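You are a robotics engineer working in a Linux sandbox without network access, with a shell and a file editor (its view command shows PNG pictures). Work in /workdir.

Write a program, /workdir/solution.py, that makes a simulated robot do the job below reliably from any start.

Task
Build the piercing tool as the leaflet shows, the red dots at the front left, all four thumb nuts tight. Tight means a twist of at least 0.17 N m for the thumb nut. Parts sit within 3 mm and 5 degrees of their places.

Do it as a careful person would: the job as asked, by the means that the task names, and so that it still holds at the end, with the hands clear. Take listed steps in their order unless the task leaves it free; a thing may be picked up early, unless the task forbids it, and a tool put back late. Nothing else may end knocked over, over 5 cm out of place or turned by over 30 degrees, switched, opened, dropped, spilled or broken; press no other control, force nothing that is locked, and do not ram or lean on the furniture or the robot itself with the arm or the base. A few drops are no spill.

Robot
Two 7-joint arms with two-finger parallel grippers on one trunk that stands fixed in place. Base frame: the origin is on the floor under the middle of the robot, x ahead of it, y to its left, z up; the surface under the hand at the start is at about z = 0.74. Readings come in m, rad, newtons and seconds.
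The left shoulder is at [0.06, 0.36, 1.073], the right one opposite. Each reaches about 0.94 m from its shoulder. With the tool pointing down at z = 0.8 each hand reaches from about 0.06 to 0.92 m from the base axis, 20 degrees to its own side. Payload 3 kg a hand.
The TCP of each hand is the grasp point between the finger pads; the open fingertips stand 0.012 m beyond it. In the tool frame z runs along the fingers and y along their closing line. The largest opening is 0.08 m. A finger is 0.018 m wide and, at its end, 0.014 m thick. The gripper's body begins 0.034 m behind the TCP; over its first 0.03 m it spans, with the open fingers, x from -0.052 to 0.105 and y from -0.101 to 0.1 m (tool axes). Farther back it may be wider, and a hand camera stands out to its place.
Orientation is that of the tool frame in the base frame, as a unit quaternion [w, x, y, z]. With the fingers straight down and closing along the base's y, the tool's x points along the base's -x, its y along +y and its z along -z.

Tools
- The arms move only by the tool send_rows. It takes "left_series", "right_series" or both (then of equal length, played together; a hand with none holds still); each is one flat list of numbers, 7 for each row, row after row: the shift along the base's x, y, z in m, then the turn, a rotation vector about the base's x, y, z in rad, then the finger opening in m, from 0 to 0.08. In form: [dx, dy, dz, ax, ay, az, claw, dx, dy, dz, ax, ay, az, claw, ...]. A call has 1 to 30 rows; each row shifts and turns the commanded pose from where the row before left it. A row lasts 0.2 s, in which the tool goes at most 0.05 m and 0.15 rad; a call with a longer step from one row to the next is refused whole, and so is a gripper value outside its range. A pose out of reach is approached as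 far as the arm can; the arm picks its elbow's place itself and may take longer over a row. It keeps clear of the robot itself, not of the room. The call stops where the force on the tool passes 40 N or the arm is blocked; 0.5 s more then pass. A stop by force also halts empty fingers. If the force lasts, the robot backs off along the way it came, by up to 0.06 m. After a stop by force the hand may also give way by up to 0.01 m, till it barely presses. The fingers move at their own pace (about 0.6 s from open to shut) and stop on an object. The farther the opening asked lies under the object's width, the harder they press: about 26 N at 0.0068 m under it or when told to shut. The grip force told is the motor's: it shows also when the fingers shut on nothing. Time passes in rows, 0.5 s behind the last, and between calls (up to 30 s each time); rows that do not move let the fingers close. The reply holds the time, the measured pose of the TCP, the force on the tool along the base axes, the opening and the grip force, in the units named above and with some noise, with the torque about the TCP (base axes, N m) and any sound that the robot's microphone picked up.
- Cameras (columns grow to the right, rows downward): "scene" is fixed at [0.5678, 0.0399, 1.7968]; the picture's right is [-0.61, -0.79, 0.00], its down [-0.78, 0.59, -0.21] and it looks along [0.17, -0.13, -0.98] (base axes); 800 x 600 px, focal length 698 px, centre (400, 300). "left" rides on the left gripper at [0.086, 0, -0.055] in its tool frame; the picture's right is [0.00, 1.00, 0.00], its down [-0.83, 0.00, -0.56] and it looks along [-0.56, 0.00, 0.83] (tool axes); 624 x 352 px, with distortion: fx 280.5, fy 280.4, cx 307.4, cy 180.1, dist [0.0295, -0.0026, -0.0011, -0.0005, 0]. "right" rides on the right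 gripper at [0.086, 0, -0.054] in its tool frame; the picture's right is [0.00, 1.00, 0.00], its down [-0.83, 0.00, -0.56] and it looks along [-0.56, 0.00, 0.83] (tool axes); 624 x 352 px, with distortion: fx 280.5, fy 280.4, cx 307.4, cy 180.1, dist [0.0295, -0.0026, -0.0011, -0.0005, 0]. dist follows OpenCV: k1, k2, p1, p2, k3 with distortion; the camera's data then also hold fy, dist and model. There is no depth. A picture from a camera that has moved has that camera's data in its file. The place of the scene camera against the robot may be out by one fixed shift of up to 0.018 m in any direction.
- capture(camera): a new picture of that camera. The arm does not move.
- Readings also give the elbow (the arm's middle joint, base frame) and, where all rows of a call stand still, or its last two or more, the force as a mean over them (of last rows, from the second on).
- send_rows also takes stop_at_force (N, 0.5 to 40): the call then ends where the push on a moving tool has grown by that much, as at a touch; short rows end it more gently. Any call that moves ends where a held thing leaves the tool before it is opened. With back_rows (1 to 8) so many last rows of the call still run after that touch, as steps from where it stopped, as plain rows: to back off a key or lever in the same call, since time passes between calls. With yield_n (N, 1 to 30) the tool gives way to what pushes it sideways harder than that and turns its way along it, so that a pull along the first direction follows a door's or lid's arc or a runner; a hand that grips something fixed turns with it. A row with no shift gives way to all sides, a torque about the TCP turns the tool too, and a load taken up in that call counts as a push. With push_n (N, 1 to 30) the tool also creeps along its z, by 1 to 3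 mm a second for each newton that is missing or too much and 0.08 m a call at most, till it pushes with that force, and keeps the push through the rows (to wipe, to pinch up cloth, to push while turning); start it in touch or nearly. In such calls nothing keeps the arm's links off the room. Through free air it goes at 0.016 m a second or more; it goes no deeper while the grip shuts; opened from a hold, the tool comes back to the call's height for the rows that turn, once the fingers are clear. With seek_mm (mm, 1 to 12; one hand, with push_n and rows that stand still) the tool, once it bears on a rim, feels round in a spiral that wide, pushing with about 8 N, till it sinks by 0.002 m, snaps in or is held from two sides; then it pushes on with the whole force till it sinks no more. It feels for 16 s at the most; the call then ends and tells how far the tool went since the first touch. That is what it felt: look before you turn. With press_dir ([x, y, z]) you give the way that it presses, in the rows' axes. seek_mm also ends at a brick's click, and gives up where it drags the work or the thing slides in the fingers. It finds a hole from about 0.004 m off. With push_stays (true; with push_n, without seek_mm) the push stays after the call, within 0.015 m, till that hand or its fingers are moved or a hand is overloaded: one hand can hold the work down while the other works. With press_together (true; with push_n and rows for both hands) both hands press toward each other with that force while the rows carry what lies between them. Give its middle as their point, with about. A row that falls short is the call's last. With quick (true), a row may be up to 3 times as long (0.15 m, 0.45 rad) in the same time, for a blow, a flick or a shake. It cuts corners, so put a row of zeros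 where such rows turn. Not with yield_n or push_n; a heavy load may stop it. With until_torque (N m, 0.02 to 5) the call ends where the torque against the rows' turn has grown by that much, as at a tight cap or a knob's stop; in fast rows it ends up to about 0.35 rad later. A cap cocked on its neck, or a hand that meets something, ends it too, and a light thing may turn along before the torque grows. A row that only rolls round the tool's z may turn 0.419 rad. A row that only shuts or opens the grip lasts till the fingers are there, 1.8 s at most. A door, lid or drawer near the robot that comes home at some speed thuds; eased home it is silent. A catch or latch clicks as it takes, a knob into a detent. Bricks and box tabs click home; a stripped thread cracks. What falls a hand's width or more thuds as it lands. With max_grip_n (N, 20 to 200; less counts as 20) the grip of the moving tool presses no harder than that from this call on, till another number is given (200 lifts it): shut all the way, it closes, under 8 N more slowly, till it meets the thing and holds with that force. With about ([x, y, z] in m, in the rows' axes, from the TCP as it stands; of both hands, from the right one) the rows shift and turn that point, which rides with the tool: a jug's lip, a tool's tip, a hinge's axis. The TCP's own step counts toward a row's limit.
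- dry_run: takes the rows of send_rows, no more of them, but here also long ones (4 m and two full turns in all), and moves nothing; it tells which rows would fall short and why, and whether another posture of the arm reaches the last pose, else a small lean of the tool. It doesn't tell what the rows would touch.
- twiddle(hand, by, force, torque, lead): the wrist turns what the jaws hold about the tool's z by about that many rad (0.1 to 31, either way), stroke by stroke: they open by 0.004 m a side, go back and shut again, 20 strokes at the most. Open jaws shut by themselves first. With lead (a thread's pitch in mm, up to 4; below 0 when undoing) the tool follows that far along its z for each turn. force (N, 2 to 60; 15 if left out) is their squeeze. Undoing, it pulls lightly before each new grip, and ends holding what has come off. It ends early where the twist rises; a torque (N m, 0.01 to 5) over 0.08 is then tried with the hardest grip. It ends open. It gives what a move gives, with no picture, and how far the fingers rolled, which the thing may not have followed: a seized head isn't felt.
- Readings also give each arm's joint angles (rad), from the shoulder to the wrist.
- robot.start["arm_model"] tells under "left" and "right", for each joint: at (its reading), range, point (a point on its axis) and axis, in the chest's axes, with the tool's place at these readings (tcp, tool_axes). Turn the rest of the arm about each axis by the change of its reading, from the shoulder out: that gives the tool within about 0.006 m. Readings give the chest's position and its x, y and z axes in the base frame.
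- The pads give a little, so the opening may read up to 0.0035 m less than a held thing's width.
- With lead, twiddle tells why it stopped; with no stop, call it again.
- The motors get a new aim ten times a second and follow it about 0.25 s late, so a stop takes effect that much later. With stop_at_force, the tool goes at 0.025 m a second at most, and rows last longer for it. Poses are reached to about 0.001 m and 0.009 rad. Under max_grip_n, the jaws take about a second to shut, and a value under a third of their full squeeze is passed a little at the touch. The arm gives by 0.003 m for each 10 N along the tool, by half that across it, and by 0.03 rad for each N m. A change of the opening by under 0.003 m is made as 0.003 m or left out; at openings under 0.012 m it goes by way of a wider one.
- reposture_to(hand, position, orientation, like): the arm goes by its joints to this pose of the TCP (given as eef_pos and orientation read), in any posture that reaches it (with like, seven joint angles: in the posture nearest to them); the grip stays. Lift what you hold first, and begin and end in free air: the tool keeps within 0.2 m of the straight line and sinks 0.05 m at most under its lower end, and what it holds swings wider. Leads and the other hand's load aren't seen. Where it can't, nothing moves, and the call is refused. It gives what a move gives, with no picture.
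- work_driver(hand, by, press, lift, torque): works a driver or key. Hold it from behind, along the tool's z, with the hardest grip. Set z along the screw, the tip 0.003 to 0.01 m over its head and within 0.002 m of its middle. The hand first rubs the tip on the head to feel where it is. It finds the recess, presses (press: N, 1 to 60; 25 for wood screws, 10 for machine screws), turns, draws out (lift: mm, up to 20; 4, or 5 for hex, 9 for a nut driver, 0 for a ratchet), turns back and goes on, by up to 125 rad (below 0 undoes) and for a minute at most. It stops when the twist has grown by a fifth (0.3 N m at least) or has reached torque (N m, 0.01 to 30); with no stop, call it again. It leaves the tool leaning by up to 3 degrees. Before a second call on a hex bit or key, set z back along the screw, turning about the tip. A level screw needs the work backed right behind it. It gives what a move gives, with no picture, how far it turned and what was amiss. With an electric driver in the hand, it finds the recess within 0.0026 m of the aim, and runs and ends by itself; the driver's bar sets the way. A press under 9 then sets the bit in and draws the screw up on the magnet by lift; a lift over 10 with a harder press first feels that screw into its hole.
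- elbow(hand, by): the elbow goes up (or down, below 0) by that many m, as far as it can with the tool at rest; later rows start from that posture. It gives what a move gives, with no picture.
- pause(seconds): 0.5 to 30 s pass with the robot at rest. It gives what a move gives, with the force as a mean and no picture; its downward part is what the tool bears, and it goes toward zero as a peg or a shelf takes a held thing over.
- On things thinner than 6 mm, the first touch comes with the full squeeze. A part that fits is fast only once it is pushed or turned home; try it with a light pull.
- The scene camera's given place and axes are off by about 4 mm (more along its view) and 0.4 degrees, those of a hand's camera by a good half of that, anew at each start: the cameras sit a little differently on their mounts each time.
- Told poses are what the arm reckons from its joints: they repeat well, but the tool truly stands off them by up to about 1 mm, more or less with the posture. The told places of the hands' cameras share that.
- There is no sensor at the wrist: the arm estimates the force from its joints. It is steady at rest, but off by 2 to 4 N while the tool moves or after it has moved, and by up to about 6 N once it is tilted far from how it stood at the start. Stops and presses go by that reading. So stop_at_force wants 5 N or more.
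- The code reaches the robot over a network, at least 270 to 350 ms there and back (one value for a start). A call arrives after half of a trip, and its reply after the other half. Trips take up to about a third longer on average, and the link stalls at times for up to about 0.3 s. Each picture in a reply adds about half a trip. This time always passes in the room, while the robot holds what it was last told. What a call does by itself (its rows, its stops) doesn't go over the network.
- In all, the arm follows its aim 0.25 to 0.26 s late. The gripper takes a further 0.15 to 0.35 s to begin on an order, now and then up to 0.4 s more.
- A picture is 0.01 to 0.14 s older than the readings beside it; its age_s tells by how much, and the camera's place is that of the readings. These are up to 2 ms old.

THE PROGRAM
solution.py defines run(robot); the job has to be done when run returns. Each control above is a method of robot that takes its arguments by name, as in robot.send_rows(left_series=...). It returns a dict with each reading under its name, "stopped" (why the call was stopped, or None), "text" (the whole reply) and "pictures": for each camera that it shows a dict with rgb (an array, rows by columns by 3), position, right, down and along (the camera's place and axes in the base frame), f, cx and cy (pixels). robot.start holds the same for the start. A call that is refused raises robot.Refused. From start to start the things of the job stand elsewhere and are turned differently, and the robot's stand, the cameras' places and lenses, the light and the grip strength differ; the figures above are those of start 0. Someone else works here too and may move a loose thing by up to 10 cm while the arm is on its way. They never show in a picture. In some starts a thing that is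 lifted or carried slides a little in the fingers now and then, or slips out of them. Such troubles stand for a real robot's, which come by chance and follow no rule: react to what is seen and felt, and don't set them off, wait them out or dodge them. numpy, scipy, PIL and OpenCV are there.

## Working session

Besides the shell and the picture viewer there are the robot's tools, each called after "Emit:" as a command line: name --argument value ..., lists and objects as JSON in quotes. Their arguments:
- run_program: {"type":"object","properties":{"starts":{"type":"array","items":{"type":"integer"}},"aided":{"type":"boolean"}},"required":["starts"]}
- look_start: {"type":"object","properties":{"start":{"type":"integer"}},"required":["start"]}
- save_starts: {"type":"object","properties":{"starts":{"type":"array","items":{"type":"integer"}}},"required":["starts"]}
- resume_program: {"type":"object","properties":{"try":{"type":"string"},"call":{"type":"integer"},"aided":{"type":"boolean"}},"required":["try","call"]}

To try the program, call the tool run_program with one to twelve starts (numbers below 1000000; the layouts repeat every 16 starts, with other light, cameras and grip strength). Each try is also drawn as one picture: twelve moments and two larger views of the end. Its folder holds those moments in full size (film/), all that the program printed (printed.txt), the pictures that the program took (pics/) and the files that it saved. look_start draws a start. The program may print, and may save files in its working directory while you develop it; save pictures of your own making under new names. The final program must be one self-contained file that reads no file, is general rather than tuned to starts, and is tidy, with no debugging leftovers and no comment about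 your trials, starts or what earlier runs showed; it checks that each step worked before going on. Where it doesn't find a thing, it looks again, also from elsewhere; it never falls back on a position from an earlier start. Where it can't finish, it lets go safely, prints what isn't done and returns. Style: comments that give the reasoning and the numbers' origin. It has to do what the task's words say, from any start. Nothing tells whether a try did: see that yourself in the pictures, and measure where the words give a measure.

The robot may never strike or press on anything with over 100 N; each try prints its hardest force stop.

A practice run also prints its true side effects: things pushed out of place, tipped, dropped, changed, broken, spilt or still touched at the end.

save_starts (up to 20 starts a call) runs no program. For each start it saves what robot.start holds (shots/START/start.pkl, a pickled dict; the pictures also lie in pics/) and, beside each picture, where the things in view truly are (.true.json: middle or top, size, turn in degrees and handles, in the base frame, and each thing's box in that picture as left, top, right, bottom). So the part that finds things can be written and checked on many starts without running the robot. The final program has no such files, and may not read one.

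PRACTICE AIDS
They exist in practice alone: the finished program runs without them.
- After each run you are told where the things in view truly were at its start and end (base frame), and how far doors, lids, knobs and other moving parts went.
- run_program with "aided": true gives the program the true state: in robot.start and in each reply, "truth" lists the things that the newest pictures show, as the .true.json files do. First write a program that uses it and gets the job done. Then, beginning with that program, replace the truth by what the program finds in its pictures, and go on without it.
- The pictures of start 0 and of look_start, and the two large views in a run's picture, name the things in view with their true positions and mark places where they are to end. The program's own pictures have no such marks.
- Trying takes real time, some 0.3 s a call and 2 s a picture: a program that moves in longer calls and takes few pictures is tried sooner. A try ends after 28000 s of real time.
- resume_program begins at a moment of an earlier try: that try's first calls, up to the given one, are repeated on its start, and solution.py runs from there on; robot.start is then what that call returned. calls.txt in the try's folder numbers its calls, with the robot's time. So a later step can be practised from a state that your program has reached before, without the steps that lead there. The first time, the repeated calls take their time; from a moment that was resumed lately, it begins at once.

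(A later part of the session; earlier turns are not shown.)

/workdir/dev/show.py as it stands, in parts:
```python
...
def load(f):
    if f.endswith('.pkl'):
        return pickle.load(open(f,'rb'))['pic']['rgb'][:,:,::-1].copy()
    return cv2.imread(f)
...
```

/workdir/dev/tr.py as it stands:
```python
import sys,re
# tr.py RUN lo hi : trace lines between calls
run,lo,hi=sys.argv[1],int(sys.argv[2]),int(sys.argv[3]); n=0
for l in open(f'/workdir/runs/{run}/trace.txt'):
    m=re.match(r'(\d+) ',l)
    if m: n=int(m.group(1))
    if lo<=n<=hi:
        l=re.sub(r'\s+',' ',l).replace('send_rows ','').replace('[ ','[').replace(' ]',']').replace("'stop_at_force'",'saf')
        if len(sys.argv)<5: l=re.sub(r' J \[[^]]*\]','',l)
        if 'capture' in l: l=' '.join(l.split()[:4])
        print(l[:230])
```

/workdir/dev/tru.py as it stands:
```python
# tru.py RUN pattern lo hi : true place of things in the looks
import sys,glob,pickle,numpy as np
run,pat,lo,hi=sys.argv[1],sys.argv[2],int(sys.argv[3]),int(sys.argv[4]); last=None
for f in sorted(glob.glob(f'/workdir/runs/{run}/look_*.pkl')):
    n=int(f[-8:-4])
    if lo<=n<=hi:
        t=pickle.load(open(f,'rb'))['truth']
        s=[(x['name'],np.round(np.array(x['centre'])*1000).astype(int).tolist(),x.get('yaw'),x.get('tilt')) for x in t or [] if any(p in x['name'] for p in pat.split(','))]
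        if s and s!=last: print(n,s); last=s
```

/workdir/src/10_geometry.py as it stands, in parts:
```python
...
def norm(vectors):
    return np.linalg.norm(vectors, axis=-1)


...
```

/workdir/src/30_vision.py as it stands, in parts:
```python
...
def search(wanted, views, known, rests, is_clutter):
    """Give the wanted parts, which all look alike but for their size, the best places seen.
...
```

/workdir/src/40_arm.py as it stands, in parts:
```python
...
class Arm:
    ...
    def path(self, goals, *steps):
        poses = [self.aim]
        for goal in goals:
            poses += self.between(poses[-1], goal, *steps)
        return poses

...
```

Emit:
run_program --starts '[142,151,152,153,154,155,156,157,158,159]' --aided true

```text
start 142: the program ran to its end; ended at 1761 s after 761 calls; force stops 0; side effects: none; picture: runs/070_start142/film.png
truly, at the start (base frame, m): bolster middle [0.754, -0.14, 0.796], turned -89.0 degrees; die plate middle [0.884, -0.254, 0.747], turned -86.0 degrees; small die button middle [0.729, 0.209, 0.751], turned -82.0 degrees; small punch middle [0.862, 0.035, 0.773], turned -99.0 degrees; medium die button middle [0.785, 0.033, 0.751], turned -123.0 degrees; medium punch middle [0.854, -0.014, 0.773], turned -99.0 degrees; large die button middle [0.661, 0.03, 0.751], turned -66.0 degrees; large punch middle [0.869, 0.084, 0.773], turned -99.0 degrees; spacer middle [0.615, 0.014, 0.746], turned -94.0 degrees; spacer middle [0.603, 0.103, 0.746], turned -69.0 degrees; stripper plate middle [0.802, -0.344, 0.745], turned -77.0 degrees; die spring middle [0.603, 0.148, 0.77], turned -99.0 degrees; die spring middle [0.693, 0.169, 0.77], turned -97.0 degrees; punch holder middle [0.759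, -0.494, 0.761], turned 17.0 degrees; backing plate middle [0.594, -0.335, 0.75], turned -89.0 degrees; thumb nut middle [0.615, -0.069, 0.747], turned -115.0 degrees
truly, at the end (base frame, m): bolster middle [0.704, -0.027, 0.796], turned -89.0 degrees; die plate middle [0.704, -0.027, 0.772], turned -88.0 degrees; small punch middle [0.703, -0.001, 0.823], turned 0.0 degrees; medium punch middle [0.704, -0.025, 0.823], turned -17.0 degrees; large punch middle [0.704, -0.052, 0.823], turned -38.0 degrees; spacer middle [0.705, -0.079, 0.785], turned -119.0 degrees; stripper plate middle [0.704, -0.027, 0.796], turned -89.0 degrees; die spring middle [0.706, -0.125, 0.795], turned 108.0 degrees; die spring middle [0.7, 0.073, 0.795], turned -107.0 degrees; punch holder middle [0.704, -0.027, 0.847], turned -89.0 degrees; backing plate middle [0.704, -0.027, 0.85], turned -89.0 degrees; thumb nut middle [0.705, -0.079, 0.808], turned -10.0 degrees; thumb nut middle [0.705, -0.079, 0.867], turned 18.0 degrees; thumb nut middle [0.702, 0.025, 0.808], turned -22.0 degrees; thumb nut middle [0.703, 0.025, 0.867], turned 1.0 degrees
all is built

start 151: the program ran to its end; ended at 1795 s after 780 calls; force stops 1, the hardest at 40 N; side effects: none; picture: runs/070_start151/film.png
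truly, at the start (base frame, m): bolster middle [0.798, -0.103, 0.796], turned -61.0 degrees; die plate middle [0.868, -0.315, 0.747], turned -84.0 degrees; small die button middle [0.672, 0.067, 0.751], turned -92.0 degrees; small punch middle [0.868, 0.135, 0.773], turned -96.0 degrees; medium die button middle [0.744, 0.095, 0.751], turned -89.0 degrees; medium punch middle [0.863, 0.085, 0.773], turned -96.0 degrees; large die button middle [0.771, 0.137, 0.751], turned -56.0 degrees; large punch middle [0.872, 0.185, 0.773], turned -96.0 degrees; spacer middle [0.735, 0.048, 0.746], turned -110.0 degrees; spacer middle [0.665, 0.158, 0.746], turned -89.0 degrees; stripper plate middle [0.763, -0.316, 0.745], turned -110.0 degrees; die spring middle [0.653, 0.107, 0.77], turned -93.0 degrees; die spring middle [0.8, 0.252, 0.77], turned -95.0 degrees; punch holder middle [0.821, -0.482, 0.761], turned -18.0 degrees; backing plate middle [0.639, -0.306, 0.75], turned -86.0 degrees; thumb nut middle [0.622, -0.025, 0.747], turned -62.0 degrees
truly, at the end (base frame, m): bolster middle [0.695, -0.049, 0.796], turned -89.0 degrees; die plate middle [0.695, -0.049, 0.772], turned -89.0 degrees; small punch middle [0.694, -0.023, 0.823], turned -5.0 degrees; medium punch middle [0.695, -0.047, 0.823], turned -17.0 degrees; large punch middle [0.695, -0.074, 0.823], turned -37.0 degrees; spacer middle [0.696, -0.101, 0.785], turned -129.0 degrees; stripper plate middle [0.695, -0.049, 0.796], turned -89.0 degrees; die spring middle [0.693, 0.049, 0.795], turned -93.0 degrees; die spring middle [0.697, -0.148, 0.795], turned 115.0 degrees; punch holder middle [0.695, -0.049, 0.847], turned -89.0 degrees; backing plate middle [0.695, -0.049, 0.85], turned -89.0 degrees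; thumb nut middle [0.694, 0.003, 0.808], turned -91.0 degrees; thumb nut middle [0.696, -0.101, 0.808], turned -125.0 degrees; thumb nut middle [0.696, -0.101, 0.867], turned -23.0 degrees; thumb nut middle [0.694, 0.003, 0.867], turned -26.0 degrees
STOP 124 stopped in row 8 (right hand): the force on the tool passed its limit at 40 N (the readings are from after the
all is built

start 152: the program ran to its end; ended at 2088 s after 917 calls; force stops 0; side effects: none; picture: runs/070_start152/film.png
truly, at the start (base frame, m): bolster middle [0.755, -0.094, 0.796], turned -100.0 degrees; die plate middle [0.895, -0.211, 0.747], turned -103.0 degrees; small die button middle [0.673, 0.057, 0.751], turned -58.0 degrees; small punch middle [0.88, 0.047, 0.773], turned -101.0 degrees; medium die button middle [0.79, 0.077, 0.751], turned -89.0 degrees; medium punch middle [0.87, -0.002, 0.773], turned -101.0 degrees; large die button middle [0.812, 0.126, 0.751], turned -95.0 degrees; large punch middle [0.89, 0.096, 0.773], turned -101.0 degrees; spacer middle [0.754, 0.123, 0.746], turned -99.0 degrees; spacer middle [0.647, 0.131, 0.746], turned -77.0 degrees; stripper plate middle [0.77, -0.367, 0.745], turned -94.0 degrees; die spring middle [0.834, 0.2, 0.77], turned -51.0 degrees; die spring middle [0.708, 0.175, 0.77], turned -114.0 degrees; punch holder middle [0.776, -0.514, 0.761], turned -19.0 degrees; backing plate middle [0.642, -0.36, 0.75], turned -101.0 degrees; thumb nut middle [0.618, -0.129, 0.747], turned -68.0 degrees
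truly, at the end (base frame, m): bolster middle [0.693, -0.048, 0.796], turned -87.0 degrees; die plate middle [0.693, -0.048, 0.772], turned -87.0 degrees; small punch middle [0.692, -0.023, 0.823], turned -3.0 degrees; medium punch middle [0.693, -0.047, 0.823], turned -25.0 degrees; large punch middle [0.694, -0.074, 0.823], turned -46.0 degrees; spacer middle [0.696, -0.101, 0.785], turned 83.0 degrees; stripper plate middle [0.693, -0.048, 0.796], turned -87.0 degrees; die spring middle [0.699, -0.146, 0.795], turned -142.0 degrees; die spring middle [0.686, 0.051, 0.795], turned -125.0 degrees; punch holder middle [0.693, -0.048, 0.847], turned -87.0 degrees; backing plate middle [0.693, -0.048, 0.85], turned -87.0 degrees; thumb nut middle [0.69, 0.004, 0.808], turned 39.0 degrees; thumb nut middle [0.696, -0.1, 0.808], turned 11.0 degrees; thumb nut middle [0.696, -0.1, 0.867], turned 29.0 degrees; thumb nut middle [0.69, 0.003, 0.867], turned -23.0 degrees
208 setback: the die plate does not show where it should be
352 setback: what was held has slipped out
all is built

start 153: the program ran to its end; ended at 2393 s after 1093 calls; force stops 1, the hardest at 40 N; side effects: none; picture: runs/070_start153/film.png
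truly, at the start (base frame, m): bolster middle [0.823, -0.123, 0.796], turned -83.0 degrees; die plate middle [0.923, -0.347, 0.747], turned -82.0 degrees; small die button middle [0.776, 0.069, 0.751], turned -101.0 degrees; small punch middle [0.898, 0.128, 0.773], turned -73.0 degrees; medium die button middle [0.702, 0.015, 0.751], turned -99.0 degrees; medium punch middle [0.912, 0.08, 0.773], turned -73.0 degrees; large die button middle [0.82, 0.151, 0.751], turned -66.0 degrees; large punch middle [0.883, 0.176, 0.773], turned -73.0 degrees; spacer middle [0.624, 0.012, 0.746], turned -57.0 degrees; spacer middle [0.741, 0.131, 0.746], turned -56.0 degrees; stripper plate middle [0.854, -0.338, 0.745], turned -87.0 degrees; die spring middle [0.709, 0.257, 0.77], turned -119.0 degrees; die spring middle [0.647, 0.223, 0.77], turned -64.0 degrees; punch holder middle [0.793, -0.51, 0.761], turned 24.0 degrees; backing plate middle [0.666, -0.351, 0.75], turned -111.0 degrees; thumb nut middle [0.621, -0.144, 0.747], turned -99.0 degrees
truly, at the end (base frame, m): bolster middle [0.693, -0.048, 0.796], turned -88.0 degrees; die plate middle [0.694, -0.048, 0.772], turned -88.0 degrees; small punch middle [0.693, -0.022, 0.823], turned 6.0 degrees; medium punch middle [0.693, -0.046, 0.823], turned 12.0 degrees; large punch middle [0.694, -0.073, 0.823], turned -36.0 degrees; spacer middle [0.695, -0.1, 0.785], turned 93.0 degrees; stripper plate middle [0.694, -0.048, 0.796], turned -89.0 degrees; die spring middle [0.697, -0.146, 0.795], turned 72.0 degrees; die spring middle [0.69, 0.052, 0.795], turned -74.0 degrees; punch holder middle [0.693, -0.048, 0.847], turned -89.0 degrees; backing plate middle [0.694, -0.048, 0.85], turned -89.0 degrees; thumb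 nut middle [0.692, 0.004, 0.808], turned 1.0 degrees; thumb nut middle [0.692, 0.004, 0.867], turned 56.0 degrees; thumb nut middle [0.695, -0.1, 0.867], turned -33.0 degrees; thumb nut middle [0.695, -0.1, 0.808], turned -56.0 degrees
STOP 182 stopped in row 8 (left hand): the force on the tool passed its limit at 40 N (the readings are from after the 
210 setback: what was held has slipped out
342 setback: the die plate does not show where it should be
880 setback: what was held has slipped out
all is built

start 154: the program ran to its end; ended at 1754 s after 750 calls; force stops 0; side effects: none; picture: runs/070_start154/film.png
truly, at the start (base frame, m): bolster middle [0.77, -0.12, 0.796], turned -105.0 degrees; die plate middle [0.923, -0.285, 0.747], turned -101.0 degrees; small die button middle [0.673, 0.108, 0.751], turned -85.0 degrees; small punch middle [0.885, 0.132, 0.773], turned -57.0 degrees; medium die button middle [0.784, 0.11, 0.751], turned -120.0 degrees; medium punch middle [0.912, 0.09, 0.773], turned -57.0 degrees; large die button middle [0.718, 0.164, 0.751], turned -85.0 degrees; large punch middle [0.858, 0.174, 0.773], turned -57.0 degrees; spacer middle [0.717, 0.072, 0.746], turned -83.0 degrees; spacer middle [0.667, 0.01, 0.746], turned -77.0 degrees; stripper plate middle [0.786, -0.384, 0.745], turned -84.0 degrees; die spring middle [0.589, 0.144, 0.77], turned -123.0 degrees; die spring middle [0.662, 0.176, 0.77], turned -89.0 degrees; punch holder middle [0.702, -0.51, 0.761], turned 3.0 degrees; backing plate middle [0.634, -0.342, 0.75], turned -89.0 degrees; thumb nut middle [0.628, -0.032, 0.747], turned -89.0 degrees
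truly, at the end (base frame, m): bolster middle [0.696, -0.049, 0.796], turned -88.0 degrees; die plate middle [0.696, -0.049, 0.772], turned -88.0 degrees; small punch middle [0.695, -0.023, 0.823], turned 52.0 degrees; medium punch middle [0.696, -0.047, 0.823], turned 25.0 degrees; large punch middle [0.697, -0.074, 0.823], turned -76.0 degrees; spacer middle [0.697, -0.101, 0.785], turned 32.0 degrees; stripper plate middle [0.696, -0.049, 0.796], turned -89.0 degrees; die spring middle [0.698, -0.147, 0.795], turned 86.0 degrees; die spring middle [0.692, 0.05, 0.795], turned -99.0 degrees; punch holder middle [0.696, -0.049, 0.847], turned -89.0 degrees; backing plate middle [0.696, -0.049, 0.85], turned -89.0 degrees; thumb nut middle [0.694, 0.003, 0.867], turned 14.0 degrees; thumb nut middle [0.694, 0.003, 0.808], turned 15.0 degrees; thumb nut middle [0.697, -0.101, 0.808], turned -44.0 degrees; thumb nut middle [0.697, -0.101, 0.867], turned 15.0 degrees
all is built

start 155: the program ran to its end; ended at 1708 s after 767 calls; force stops 0; side effects: none; picture: runs/070_start155/film.png
truly, at the start (base frame, m): bolster middle [0.814, -0.12, 0.796], turned -68.0 degrees; die plate middle [0.903, -0.364, 0.747], turned -97.0 degrees; small die button middle [0.804, 0.129, 0.751], turned -85.0 degrees; small punch middle [0.907, 0.131, 0.773], turned -85.0 degrees; medium die button middle [0.685, 0.008, 0.751], turned -66.0 degrees; medium punch middle [0.911, 0.081, 0.773], turned -85.0 degrees; large die button middle [0.83, 0.076, 0.751], turned -99.0 degrees; large punch middle [0.902, 0.181, 0.773], turned -85.0 degrees; spacer middle [0.625, 0.023, 0.746], turned -124.0 degrees; spacer middle [0.802, 0.172, 0.746], turned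 -75.0 degrees; stripper plate middle [0.774, -0.353, 0.745], turned -121.0 degrees; die spring middle [0.603, 0.117, 0.77], turned -106.0 degrees; die spring middle [0.711, 0.205, 0.77], turned -65.0 degrees; punch holder middle [0.821, -0.503, 0.761], turned -4.0 degrees; backing plate middle [0.657, -0.345, 0.75], turned -106.0 degrees; thumb nut middle [0.62, -0.031, 0.747], turned -85.0 degrees
truly, at the end (base frame, m): bolster middle [0.697, -0.049, 0.796], turned -89.0 degrees; die plate middle [0.697, -0.049, 0.772], turned -89.0 degrees; small punch middle [0.696, -0.023, 0.823], turned 6.0 degrees; medium punch middle [0.697, -0.047, 0.823], turned -11.0 degrees; large punch middle [0.697, -0.074, 0.823], turned -35.0 degrees; spacer middle [0.698, -0.101, 0.785], turned 148.0 degrees; stripper plate middle [0.696, -0.049, 0.796], turned -89.0 degrees; die spring middle [0.695, 0.051, 0.795], turned -107.0 degrees; die spring middle [0.699, -0.146, 0.795], turned 134.0 degrees; punch holder middle [0.697, -0.049, 0.847], turned -89.0 degrees; backing plate middle [0.697, -0.049, 0.85], turned -89.0 degrees; thumb nut middle [0.698, -0.101, 0.808], turned 48.0 degrees; thumb nut middle [0.698, -0.101, 0.867], turned -51.0 degrees; thumb nut middle [0.696, 0.003, 0.867], turned 21.0 degrees; thumb nut middle [0.695, 0.003, 0.808], turned -84.0 degrees
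all is built

start 156: the program ran to its end; ended at 2153 s after 963 calls; force stops 1, the hardest at 40 N; side effects: none; picture: runs/070_start156/film.png
truly, at the start (base frame, m): bolster middle [0.822, -0.121, 0.796], turned -95.0 degrees; die plate middle [0.891, -0.338, 0.747], turned -60.0 degrees; small die button middle [0.745, 0.057, 0.751], turned -80.0 degrees; small punch middle [0.927, 0.137, 0.773], turned -100.0 degrees; medium die button middle [0.651, 0.07, 0.751], turned -79.0 degrees; medium punch middle [0.918, 0.088, 0.773], turned -100.0 degrees; large die button middle [0.767, 0.125, 0.751], turned -56.0 degrees; large punch middle [0.936, 0.186, 0.773], turned -100.0 degrees; spacer middle [0.798, 0.071, 0.746], turned -92.0 degrees; spacer middle [0.618, 0.033, 0.746], turned -109.0 degrees; stripper plate middle [0.775, -0.335, 0.745], turned -92.0 degrees; die spring middle [0.631, 0.224, 0.77], turned -71.0 degrees; die spring middle [0.71, 0.188, 0.77], turned -94.0 degrees; punch holder middle [0.797, -0.466, 0.761], turned -10.0 degrees; backing plate middle [0.691, -0.308, 0.75], turned -111.0 degrees; thumb nut middle [0.614, -0.166, 0.747], turned -71.0 degrees
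truly, at the end (base frame, m): bolster middle [0.69, -0.05, 0.796], turned -86.0 degrees; die plate middle [0.69, -0.05, 0.772], turned -86.0 degrees; small punch middle [0.688, -0.025, 0.823], turned -22.0 degrees; medium punch middle [0.69, -0.048, 0.823], turned -35.0 degrees; large punch middle [0.692, -0.075, 0.823], turned 136.0 degrees; spacer middle [0.693, -0.102, 0.785], turned 68.0 degrees; stripper plate middle [0.69, -0.05, 0.796], turned -86.0 degrees; die spring middle [0.696, -0.149, 0.795], turned 129.0 degrees; die spring middle [0.683, 0.05, 0.795], turned -104.0 degrees; punch holder middle [0.69, -0.05, 0.847], turned -86.0 degrees; backing plate middle [0.69, -0.05, 0.85], turned -86.0 degrees; thumb nut middle [0.693, -0.102, 0.867], turned 5.0 degrees; thumb nut middle [0.693, -0.102, 0.808], turned 49.0 degrees; thumb nut middle [0.686, 0.002, 0.808], turned -50.0 degrees; thumb nut middle [0.686, 0.002, 0.867], turned 7.0 degrees
142 setback: what was held has slipped out
STOP 292 stopped in row 6 (left hand): the force on the tool passed its limit at 40 N (the readings are from after the 
614 setback: what was held has slipped out
all is built

start 157: the program ran to its end; ended at 2009 s after 876 calls; force stops 1, the hardest at 40 N; side effects: none; picture: runs/070_start157/film.png
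truly, at the start (base frame, m): bolster middle [0.819, -0.12, 0.796], turned -98.0 degrees; die plate middle [0.904, -0.352, 0.747], turned -60.0 degrees; small die button middle [0.668, 0.15, 0.751], turned -86.0 degrees; small punch middle [0.876, 0.114, 0.773], turned -107.0 degrees; medium die button middle [0.653, 0.038, 0.751], turned -123.0 degrees; medium punch middle [0.861, 0.066, 0.773], turned -107.0 degrees; large die button middle [0.719, 0.003, 0.751], turned -101.0 degrees; large punch middle [0.891, 0.162, 0.773], turned -107.0 degrees; spacer middle [0.769, 0.059, 0.746], turned -68.0 degrees; spacer middle [0.755, 0.108, 0.746], turned -81.0 degrees; stripper plate middle [0.764, -0.365, 0.745], turned -57.0 degrees; die spring middle [0.681, 0.214, 0.77], turned -66.0 degrees; die spring middle [0.761, 0.23, 0.77], turned -99.0 degrees; punch holder middle [0.676, -0.474, 0.761], turned 2.0 degrees; backing plate middle [0.615, -0.343, 0.75], turned -91.0 degrees; thumb nut middle [0.694, -0.038, 0.747], turned -81.0 degrees
truly, at the end (base frame, m): bolster middle [0.706, -0.029, 0.796], turned -89.0 degrees; die plate middle [0.706, -0.029, 0.772], turned -89.0 degrees; small punch middle [0.706, -0.003, 0.823], turned -18.0 degrees; medium punch middle [0.706, -0.027, 0.823], turned -18.0 degrees; large punch middle [0.706, -0.054, 0.823], turned -38.0 degrees; spacer middle [0.707, -0.081, 0.785], turned -139.0 degrees; stripper plate middle [0.706, -0.029, 0.796], turned -89.0 degrees; die spring middle [0.703, 0.071, 0.795], turned -77.0 degrees; die spring middle [0.709, -0.126, 0.795], turned 102.0 degrees; punch holder middle [0.706, -0.029, 0.847], turned -89.0 degrees; backing plate middle [0.706, -0.029, 0.85], turned -89.0 degrees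; thumb nut middle [0.707, -0.081, 0.867], turned 20.0 degrees; thumb nut middle [0.705, 0.023, 0.808], turned -165.0 degrees; thumb nut middle [0.707, -0.081, 0.808], turned 27.0 degrees; thumb nut middle [0.705, 0.023, 0.867], turned -37.0 degrees
80 setback: the large die button does not show where it should be
STOP 188 stopped in row 8 (right hand): the force on the tool passed its limit at 40 N (the readings are from after the
all is built

start 158: the program ran to its end; ended at 1689 s after 755 calls; force stops 0; side effects: none; picture: runs/070_start158/film.png
truly, at the start (base frame, m): bolster middle [0.754, -0.14, 0.796], turned -89.0 degrees; die plate middle [0.884, -0.254, 0.747], turned -86.0 degrees; small die button middle [0.729, 0.209, 0.751], turned -82.0 degrees; small punch middle [0.862, 0.035, 0.773], turned -99.0 degrees; medium die button middle [0.785, 0.033, 0.751], turned -123.0 degrees; medium punch middle [0.854, -0.014, 0.773], turned -99.0 degrees; large die button middle [0.661, 0.03, 0.751], turned -66.0 degrees; large punch middle [0.869, 0.084, 0.773], turned -99.0 degrees; spacer middle [0.615, 0.014, 0.746], turned -94.0 degrees; spacer middle [0.603, 0.103, 0.746], turned -69.0 degrees; stripper plate middle [0.802, -0.344, 0.745], turned -77.0 degrees; die spring middle [0.603, 0.148, 0.77], turned -99.0 degrees; die spring middle [0.693, 0.169, 0.77], turned -97.0 degrees; punch holder middle [0.759, -0.494, 0.761], turned 17.0 degrees; backing plate middle [0.594, -0.335, 0.75], turned -89.0 degrees; thumb nut middle [0.615, -0.069, 0.747], turned -115.0 degrees
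truly, at the end (base frame, m): bolster middle [0.703, -0.027, 0.796], turned -87.0 degrees; die plate middle [0.703, -0.027, 0.772], turned -87.0 degrees; small punch middle [0.702, -0.001, 0.823], turned 0.0 degrees; medium punch middle [0.703, -0.025, 0.823], turned -16.0 degrees; large punch middle [0.704, -0.052, 0.823], turned -36.0 degrees; spacer middle [0.706, -0.079, 0.785], turned 71.0 degrees; stripper plate middle [0.703, -0.027, 0.796], turned -87.0 degrees; die spring middle [0.708, -0.125, 0.795], turned 110.0 degrees; die spring middle [0.698, 0.073, 0.795], turned -107.0 degrees; punch holder middle [0.703, -0.027, 0.847], turned -88.0 degrees; backing plate middle [0.703, -0.027, 0.85], turned -88.0 degrees; thumb nut middle [0.706, -0.079, 0.808], turned -19.0 degrees; thumb nut middle [0.706, -0.079, 0.867], turned 14.0 degrees; thumb nut middle [0.701, 0.025, 0.808], turned -41.0 degrees; thumb nut middle [0.701, 0.025, 0.867], turned -9.0 degrees
all is built

start 159: the program ran to its end; ended at 1829 s after 809 calls; force stops 0; side effects: none; picture: runs/070_start159/film.png
truly, at the start (base frame, m): bolster middle [0.806, -0.112, 0.796], turned -115.0 degrees; die plate middle [0.89, -0.319, 0.747], turned -121.0 degrees; small die button middle [0.768, 0.169, 0.751], turned -76.0 degrees; small punch middle [0.865, 0.146, 0.773], turned -116.0 degrees; medium die button middle [0.759, 0.055, 0.751], turned -88.0 degrees; medium punch middle [0.844, 0.101, 0.773], turned -116.0 degrees; large die button middle [0.767, 0.105, 0.751], turned -99.0 degrees; large punch middle [0.887, 0.191, 0.773], turned -116.0 degrees; spacer middle [0.681, 0.054, 0.746], turned -81.0 degrees; spacer middle [0.684, 0.143, 0.746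], turned -107.0 degrees; stripper plate middle [0.741, -0.355, 0.745], turned -91.0 degrees; die spring middle [0.601, 0.14, 0.77], turned -108.0 degrees; die spring middle [0.674, 0.205, 0.77], turned -101.0 degrees; punch holder middle [0.87, -0.492, 0.761], turned 12.0 degrees; backing plate middle [0.617, -0.34, 0.75], turned -91.0 degrees; thumb nut middle [0.596, -0.07, 0.747], turned -84.0 degrees
truly, at the end (base frame, m): bolster middle [0.68, -0.05, 0.796], turned -86.0 degrees; die plate middle [0.68, -0.05, 0.772], turned -86.0 degrees; small punch middle [0.678, -0.024, 0.823], turned -15.0 degrees; medium punch middle [0.68, -0.048, 0.823], turned -7.0 degrees; large punch middle [0.681, -0.075, 0.823], turned -55.0 degrees; spacer middle [0.684, -0.102, 0.785], turned 3.0 degrees; stripper plate middle [0.68, -0.05, 0.796], turned -86.0 degrees; die spring middle [0.687, -0.148, 0.795], turned 113.0 degrees; die spring middle [0.673, 0.049, 0.795], turned -111.0 degrees; punch holder middle [0.68, -0.05, 0.847], turned -86.0 degrees; backing plate middle [0.68, -0.05, 0.85], turned -86.0 degrees; thumb nut middle [0.676, 0.002, 0.808], turned 16.0 degrees; thumb nut middle [0.684, -0.102, 0.808], turned 64.0 degrees; thumb nut middle [0.677, 0.002, 0.867], turned -9.0 degrees; thumb nut middle [0.684, -0.102, 0.867], turned -16.0 degrees
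all is built
```

```bash
cd /workdir; for a in "151 121 125" "153 180 183" "156 290 293" "157 186 189"; do set -- $a; python3 dev/tr.py 070_start$1 $2 $3 j | grep -v support | cut -c1-135; echo; done; python3 dev/tr.py 070_start152 186 208 | cut -c1-125 | grep -v "0. 0. 0.\] 80"; python3 dev/tru.py 070_start152 "die plate" 180 260
```

```text
121 221.2 r 2 [-39.45 -3.38 0.] 0.0 -> [599.7 -150.2 787.6] F [-0.6, -0.6, -0.2] w 23.8 39.1 J [-0.1 0.6 0.4 2.1 -0.5 0.5 -0.5] 
122 223.0 r 2 [0. 0. -20.] 0.0 {saf: 15} -> [598.9 -150.7 767.3] F [-1.1, -0.8, -0.8] w 23.8 39.2 J [-0. 0.7 0.4 2.1 -0.5 0.5 -0.5] 
123 223.0 capture r
# measure_grip ['right', ''] real 249 
# grip change [0.13 -0.01 0.01] [0.01 -0.36 0.] 
124 226.2 r 8 [0.07 0.22 -13.49] 0.0 {saf: 6} -> [599.1 -151.1 755.3] F [-1.0, -0.8, 1.7] w 23.8 38.8 J [-0. 0.7 0.4 2. -0.5 0.5 -0.5] 
125 227.5 r 1 [0. 0. 0.] 33.8 -> [599. -151.1 755.2] F [-0.1, -0.4, 1.1] w 33.8 0.2 J [-0. 0.7 0.4 2. -0.5 0.5 -0.5] 

180 359.9 l 10 [-1.12 -0.09 -45.] 36.0 {saf: 10} -> [683.4 52.9 823.3] F [1.2, 0.7, 0.5] w 36.2 0.0 J [0.3 0.8 0.1 1.6 -0.1 0.8 -0.7] 
181 361.4 l 1 [0. 0. 0.] 0.0 -> [682.6 52.7 823.5] F [-3.1, 0.4, 0.9] w 16.0 35.1 J [0.3 0.8 0.1 1.6 -0.1 0.8 -0.7] 
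182 363.9 l 8 [22.81 7.42 0.] 0.0 -> [697.1 57.9 821.4] F [0.1, 1.1, 0.7] w 16.0 34.9 J [0.3 0.8 0.1 1.5 -0.1 0.8 -0.7] stopped in row 
183 365.0 l 1 [0. 0. 2.6] 0.0 -> [697.1 57.9 821.4] F [1.8, -0.2, -5.1] w 16.0 35.5 J [0.3 0.8 0.1 1.5 -0.1 0.8 -0.7] 

290 566.8 l 10 [0.88 0.67 -45.] 36.0 {saf: 10} -> [686.7 52.8 822.8] F [-0.4, -1.1, 0.8] w 35.9 0.1 J [0.1 0.8 0.5 1.6 -0.5 0.9 -0.4] 
291 568.4 l 1 [0. 0. 0.] 0.0 -> [686. 52.5 822.9] F [-2.8, -1.8, 0.6] w 15.8 45.5 J [0.1 0.8 0.5 1.6 -0.5 0.8 -0.4] 
292 570.4 l 8 [21.34 9.72 0.] 0.0 -> [692.4 55.5 822.2] F [-0.1, -2.4, 0.5] w 15.8 45.1 J [0.1 0.9 0.5 1.5 -0.5 0.9 -0.4] stopped in ro
293 572.2 l 1 [0. 0. 1.8] 0.0 -> [692.4 55.5 822.2] F [0.8, -3.2, -3.5] w 15.8 44.6 J [0.1 0.9 0.5 1.5 -0.5 0.9 -0.4] 

186 359.7 r 2 [0. 0. -20.] 0.0 {saf: 15} -> [590.6 -10.4 766.8] F [0.3, 0.2, -0.2] w 23.5 38.5 J [0.3 0.8 0.3 1.8 -0.4 0.6 -0.6] 
187 359.7 capture r
# measure_grip ['right', ''] real 348 
# grip change [0.19 0.08 0.01] [0.03 -0.54 0.] 
188 362.9 r 8 [0.15 0.31 -13.49] 0.0 {saf: 6} -> [589.9 -9.7 755.5] F [0.9, 0.4, 0.5] w 23.5 38.1 J [0.3 0.8 0.3 1.8 -0.4 0.6 -0.6] sto
189 364.2 r 1 [0. 0. 0.] 33.5 -> [589.8 -9.7 755.4] F [0.6, 0.3, -0.7] w 33.5 0.1 J [0.3 0.8 0.3 1.8 -0.4 0.6 -0.6] 

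186 383.9 r 1 [0.02 -0.44 0.] 0.0 -> [897.9 -210.1 822.5] F [0.5, -0.1, -0.6] w 0.0 19.6 
187 386.6 r 5 [0. 0. -48.18] 0.0 {saf: 15} -> [898.1 -210.7 774.3] F [0.3, -0.2, 2.4] w 0.0 19.6 
188 389.9 r 12 [0. 0. -12.] 0.0 {saf: 6} -> [897.9 -210.7 769.4] F [0.9, -0.3, 1.4] w 0.0 20.0 stopped in row 11 (right hand)
189 390.9 r 1 [-0.2 0.29 -2.] 0.0 -> [898.2 -210.4 769.3] F [-1.5, -3.4, 4.5] w 0.0 19.0 
190 396.9 r 26 [-77.98 -0.28 0.] 0.0 {saf: 20} -> [820.5 -210. 769.3] F [4.4, -1.0, 4.6] w 0.0 19.8 
191 398.5 r 3 [0. 0. 20.] 0.0 -> [820.2 -210.3 786.9] F [0.6, 0.1, -1.5] w 0.0 18.9 
192 399.8 r 2 [0. 0. 35.6] 0.0 -> [819.9 -210.7 822.3] F [0.7, -0.3, -0.1] w 0.0 19.8 
193 401.4 r 1 [0.78 0.69 0.] 80.0 -> [821. -209.2 823.4] F [-0.6, 0.3, -0.4] w 79.5 0.0 
194 403.0 r 2 [0. 0. -19.18] 80.0 {saf: 15} -> [820.8 -209.5 803.7] F [2.7, 0.7, 1.5] w 79.5 0.1 
195 403.0 capture r
# support die plate [0.11 0.38] [817.21 -209.67 740.] 
# support die plate [0.14 0.4] [817.08 -208.81 740.] 
# support die plate [0.12 0.42] [818.49 -211.54 740.] 
# support die plate [0.16 0.4] [817.15 -209.84 740.] 
# support die plate [0.14 0.4] [819.74 -208.46 740.] 
# support die plate [0.16 0.4] [817.5 -210.73 740.] 
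# support die plate [0.15 0.41] [818.51 -209.19 740.] 
# support die plate [0.09 0.44] [820.82 -203.01 740.] 
# support die plate [0.17 0.41] [818.61 -201.85 740.] 
# support die plate [0.12 0.41] [819.44 -201.9 740.] 
# support die plate [0.18 0.44] [819.91 -203.12 740.] 
# support die plate [0.19 0.37] [822.55 -202.16 740.] 
# support die plate [0.13 0.45] [820.47 -203.39 740.] 
# support die plate [0.15 0.4] [818.74 -203.92 740.] 
# support die plate [0.14 0.4] [815.4 -217.48 740.] 
# support die plate [0.15 0.38] [815.41 -218.38 740.] 
# support die plate [0.13 0.4] [816.53 -218.99 740.] 
# support die plate [0.14 0.39] [816.02 -216.4 740.] 
# support die plate [0.16 0.43] [813.68 -218.83 740.] 
# support die plate [0.1 0.41] [815.89 -218.14 740.] 
# support die plate [0.13 0.39] [815.88 -217.79 740.] 
# support die plate [0.09 0.39] [819.78 -195.78 740.] 
# support die plate [0.17 0.39] [820.73 -194.05 740.] 
# support die plate [0.08 0.4] [820.41 -194.08 740.] 
# support die plate [0.13 0.39] [820.25 -196.55 740.] 
# support die plate [0.11 0.34] [822.96 -191.69 740.] 
# support die plate [0.16 0.4] [823.05 -194.35 740.] 
# support die plate [0.13 0.42] [823.18 -194.36 740.] 
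# support die plate [0.14 0.38] [813.51 -226.39 740.] 
# support die plate [0.13 0.36] [814.55 -226.51 740.] 
# support die plate [0.13 0.37] [812.35 -226.07 740.] 
# support die plate [0.15 0.42] [814.72 -225.42 740.] 
# support die plate [0.11 0.33] [812.34 -227.77 740.] 
# support die plate [0.17 0.42] [813.15 -224.97 740.] 
# support die plate [0.14 0.36] [814. -225.98 740.] 
# support die plate [0.18 0.36] [812.84 -208.8 740.] 
# support die plate [0.16 0.4] [816.99 -209.6 740.] 
# support die plate [0.11 0.41] [818.47 -211.33 740.] 
# support die plate [0.13 0.41] [816.53 -211.76 740.] 
# support die plate [0.16 0.39] [822.3 -207.79 740.] 
# support die plate [0.16 0.4] [817.95 -211.23 740.] 
# support die plate [0.16 0.41] [818.55 -209.22 740.] 
# support die plate [0.13 0.37] [816.21 -201.64 740.] 
# support die plate [0.21 0.44] [819.74 -202.92 740.] 
# support die plate [0.16 0.4] [821.92 -207.67 740.] 
# support die plate [0.2 0.44] [819.73 -202.93 740.] 
# support die plate [0.19 0.4] [823.9 -207.95 740.] 
# support die plate [0.2 0.44] [819.68 -202.9 740.] 
# support die plate [0.15 0.4] [818.58 -203.9 740.] 
# support die plate [0.19 0.33] [811.31 -215.58 740.] 
# support die plate [0.12 0.37] [812.92 -217.37 740.] 
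# support die plate [0.19 0.33] [810.55 -218.1 740.] 
# support die plate [0.15 0.38] [814.71 -215.05 740.] 
# support die plate [0.17 0.34] [810.28 -216.22 740.] 
# support die plate [0.15 0.35] [813.41 -218.28 740.] 
# support die plate [0.15 0.38] [815.4 -216.48 740.] 
# support die plate [0.19 0.38] [817.44 -196.24 740.] 
# support die plate [0.16 0.38] [819.6 -197.57 740.] 
# support die plate [0.15 0.34] [823.34 -191.84 740.] 
# support die plate [0.17 0.38] [819.49 -197.5 740.] 
# support die plate [0.17 0.39] [826.6 -192.39 740.] 
# support die plate [0.16 0.43] [822.76 -196.91 740.] 
# support die plate [0.19 0.4] [826.55 -192.55 740.] 
# support die plate [0.17 0.32] [809.71 -224.11 740.] 
# support die plate [0.18 0.27] [808. -224.69 740.] 
# support die plate [0.18 0.32] [809.64 -224.03 740.] 
# support die plate [0.16 0.36] [809.44 -226.1 740.] 
# support die plate [0.17 0.35] [810.24 -225.12 740.] 
# support die plate [0.2 0.36] [809.05 -225.79 740.] 
# support die plate [0.17 0.35] [810.17 -223.67 740.] 
196 405.9 r 1 [0. 0. 19.18] 80.0 -> [820.7 -210.3 821.9] F [1.5, 2.3, 1.1] w 79.5 0.1 
197 412.7 r 30 [-1.85 -0.33 0.] 80.0 -> [817.2 -209.6 822.5] F [-0.7, -0.3, 0.4] w 79.5 0.0 
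198 415.0 r 7 [-0.43 -0.08 0.] 80.0 -> [817.2 -209.6 822.1] F [0.0, 2.3, -0.6] w 79.5 0.0 
199 417.0 r 3 [1.02 -0.81 -28.1] 80.0 {saf: 15} -> [817.7 -210.3 794.1] F [1.9, 1.0, 1.8] w 79.5 0.0 
200 417.0 capture r
201 421.2 r 2 [0. 0. 29.] 80.0 -> [817.9 -210.1 823.5] F [0.1, 2.4, -0.5] w 79.5 0.2 
203 429.1 r 3 [0. 0. -29.] 80.0 {saf: 15} -> [817.6 -210.6 794.9] F [0.4, 1.3, 1.4] w 79.5 0.1 
204 429.1 capture r
205 434.4 r 2 [0. 0. 29.] 80.0 -> [817.7 -210.7 823.4] F [0.0, 2.1, -0.3] w 79.5 0.1 
207 439.9 r 3 [0. 0. -29.] 80.0 {saf: 15} -> [818. -210.4 794.6] F [-0.5, 0.5, 1.6] w 79.5 0.1 
208 439.9 capture r
# SETBACK the die plate does not show where it should be 
# let_go ['left'] real 410 
183 [('die plate', [895, -211, 747], -103.0, 0)]
195 [('die plate', [841, -209, 747], -91.0, 0)]
```

```bash
cd /workdir && cat > /tmp/q5.py <<'EOF'
import glob,re,pickle,numpy as np,os
for d in sorted(glob.glob('/workdir/runs/06[089]*')+glob.glob('/workdir/runs/070*')):
    L=open(d+'/trace.txt').read().split('\n')
    for i,l in enumerate(L):
        if l.startswith('# drag') and 'die plate' in l:
            seq=[x for x in L[i:i+200] if x[:1].isdigit()][:22]
            k=[j for j,x in enumerate(seq) if "'stop_at_force': 20" in x]
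            if not k or 'something' in ''.join(seq): continue
            k=k[0]; caps=[int(x.split()[0]) for x in seq if 'capture' in x]; n=int(seq[k].split()[0])
            try:
                a,b=[[t for t in pickle.load(open(d+'/look_%04d.pkl'%c,'rb'))['truth'] if t['name']=='die plate'][0] for c in (max(c for c in caps if c<n),min(c for c in caps if c>n))]
            except Exception: continue
            by=np.array([float(x) for x in re.search(r'\[([^]]*)\]',seq[k]).group(1).split()])
            F=[re.search(r'F (\[[^]]*\])',seq[j]).group(1) for j in (k-1,k)]
            print(os.path.basename(d)[:12],round(np.linalg.norm(by)),round(1000*np.linalg.norm(np.subtract(a['centre'],b['centre']))),b['yaw']-a['yaw'],*F)
EOF
python3 /tmp/q5.py | head -40
```

```text
060_start122 88 110 -15.0 [0.9, -4.1, 3.3] [1.9, -4.2, 4.3]
060_start123 88 105 4.0 [2.3, 1.8, 2.2] [4.4, -1.5, 2.6]
060_start124 59 56 6.0 [-0.6, -1.4, 2.6] [2.9, -0.2, 2.4]
060_start125 72 73 0.0 [0.3, -1.1, 5.1] [1.5, -0.2, 4.4]
060_start126 59 55 -5.0 [-2.4, -2.6, 2.7] [2.5, 0.4, 3.4]
060_start127 89 91 -2.0 [-2.6, 1.6, 4.1] [3.0, 3.0, 3.4]
060_start128 72 70 0.0 [0.5, 0.6, 2.4] [2.1, -0.4, 1.9]
060_start129 89 102 0.0 [-2.2, -1.9, 3.3] [3.2, -1.6, 2.8]
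060_start130 88 91 -8.0 [-2.7, -1.4, 3.5] [0.2, -2.2, 3.2]
068_start138 89 116 2.0 [-3.2, 0.1, 2.8] [4.0, -1.2, 5.2]
068_start139 70 66 -5.0 [1.4, -1.2, 2.1] [2.7, 0.6, 3.0]
068_start141 73 71 2.0 [-3.2, 0.7, 3.8] [1.0, -0.7, 4.1]
068_start142 57 52 3.0 [-1.7, -0.9, 2.3] [0.3, 1.9, 0.4]
068_start142 30 1 0.0 [-0.3, -0.3, 3.3] [-3.1, -1.5, -1.0]
068_start143 89 89 -3.0 [0.1, -0.8, 4.6] [3.2, 4.5, 4.1]
068_start144 74 70 -7.0 [-1.4, -2.3, 3.8] [5.4, -0.7, 4.3]
068_start146 88 90 -13.0 [0.6, 0.5, 5.3] [3.7, 1.0, 6.5]
068_start147 35 32 5.0 [-1.0, -1.4, 2.9] [3.0, -0.1, 1.6]
069_start140 60 58 -1.0 [-2.2, 1.9, 3.0] [3.4, 1.4, 0.5]
069_start141 73 70 5.0 [-4.8, -1.1, 4.9] [0.9, -1.5, 4.6]
069_start145 89 91 -17.0 [2.5, 0.7, 7.6] [3.8, 0.9, 6.8]
069_start147 36 36 0.0 [0.6, -1.5, 1.4] [2.2, -1.0, 1.9]
069_start148 35 32 -4.0 [-1.5, -0.8, 4.8] [3.6, 0.2, 3.2]
069_start149 80 75 -13.0 [2.3, -0.5, 3.0] [2.7, 0.7, 4.9]
069_start150 88 81 -13.0 [-1.6, -3.9, 3.7] [3.9, -3.1, 3.1]
070_start142 57 53 -5.0 [1.1, -0.8, 2.9] [3.1, 2.8, 0.2]
070_start151 37 35 -2.0 [-2.2, 0.2, 3.8] [3.1, -0.5, 3.2]
070_start152 78 54 12.0 [-1.5, -3.4, 4.5] [4.4, -1.0, 4.6]
070_start153 89 44 -13.0 [-1.6, -0.8, 3.1] [0.4, -1.1, -0.6]
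070_start153 48 41 -9.0 [-1.1, -0.7, 2.7] [3.1, 0.9, 2.5]
070_start154 88 114 9.0 [0.0, -0.9, 3.9] [3.2, -1.5, 3.1]
070_start155 70 59 -12.0 [1.9, 1.0, 5.3] [3.7, 2.5, 4.8]
070_start156 59 57 0.0 [-2.1, 1.9, 4.0] [1.9, 1.5, 3.5]
070_start157 73 69 -10.0 [-0.8, -1.5, 3.9] [3.4, -0.9, 3.5]
070_start158 58 57 -1.0 [-4.2, -2.0, 4.0] [3.1, 0.7, 3.0]
070_start159 89 90 -2.0 [1.7, 1.5, 3.6] [2.4, 2.8, 3.0]
```

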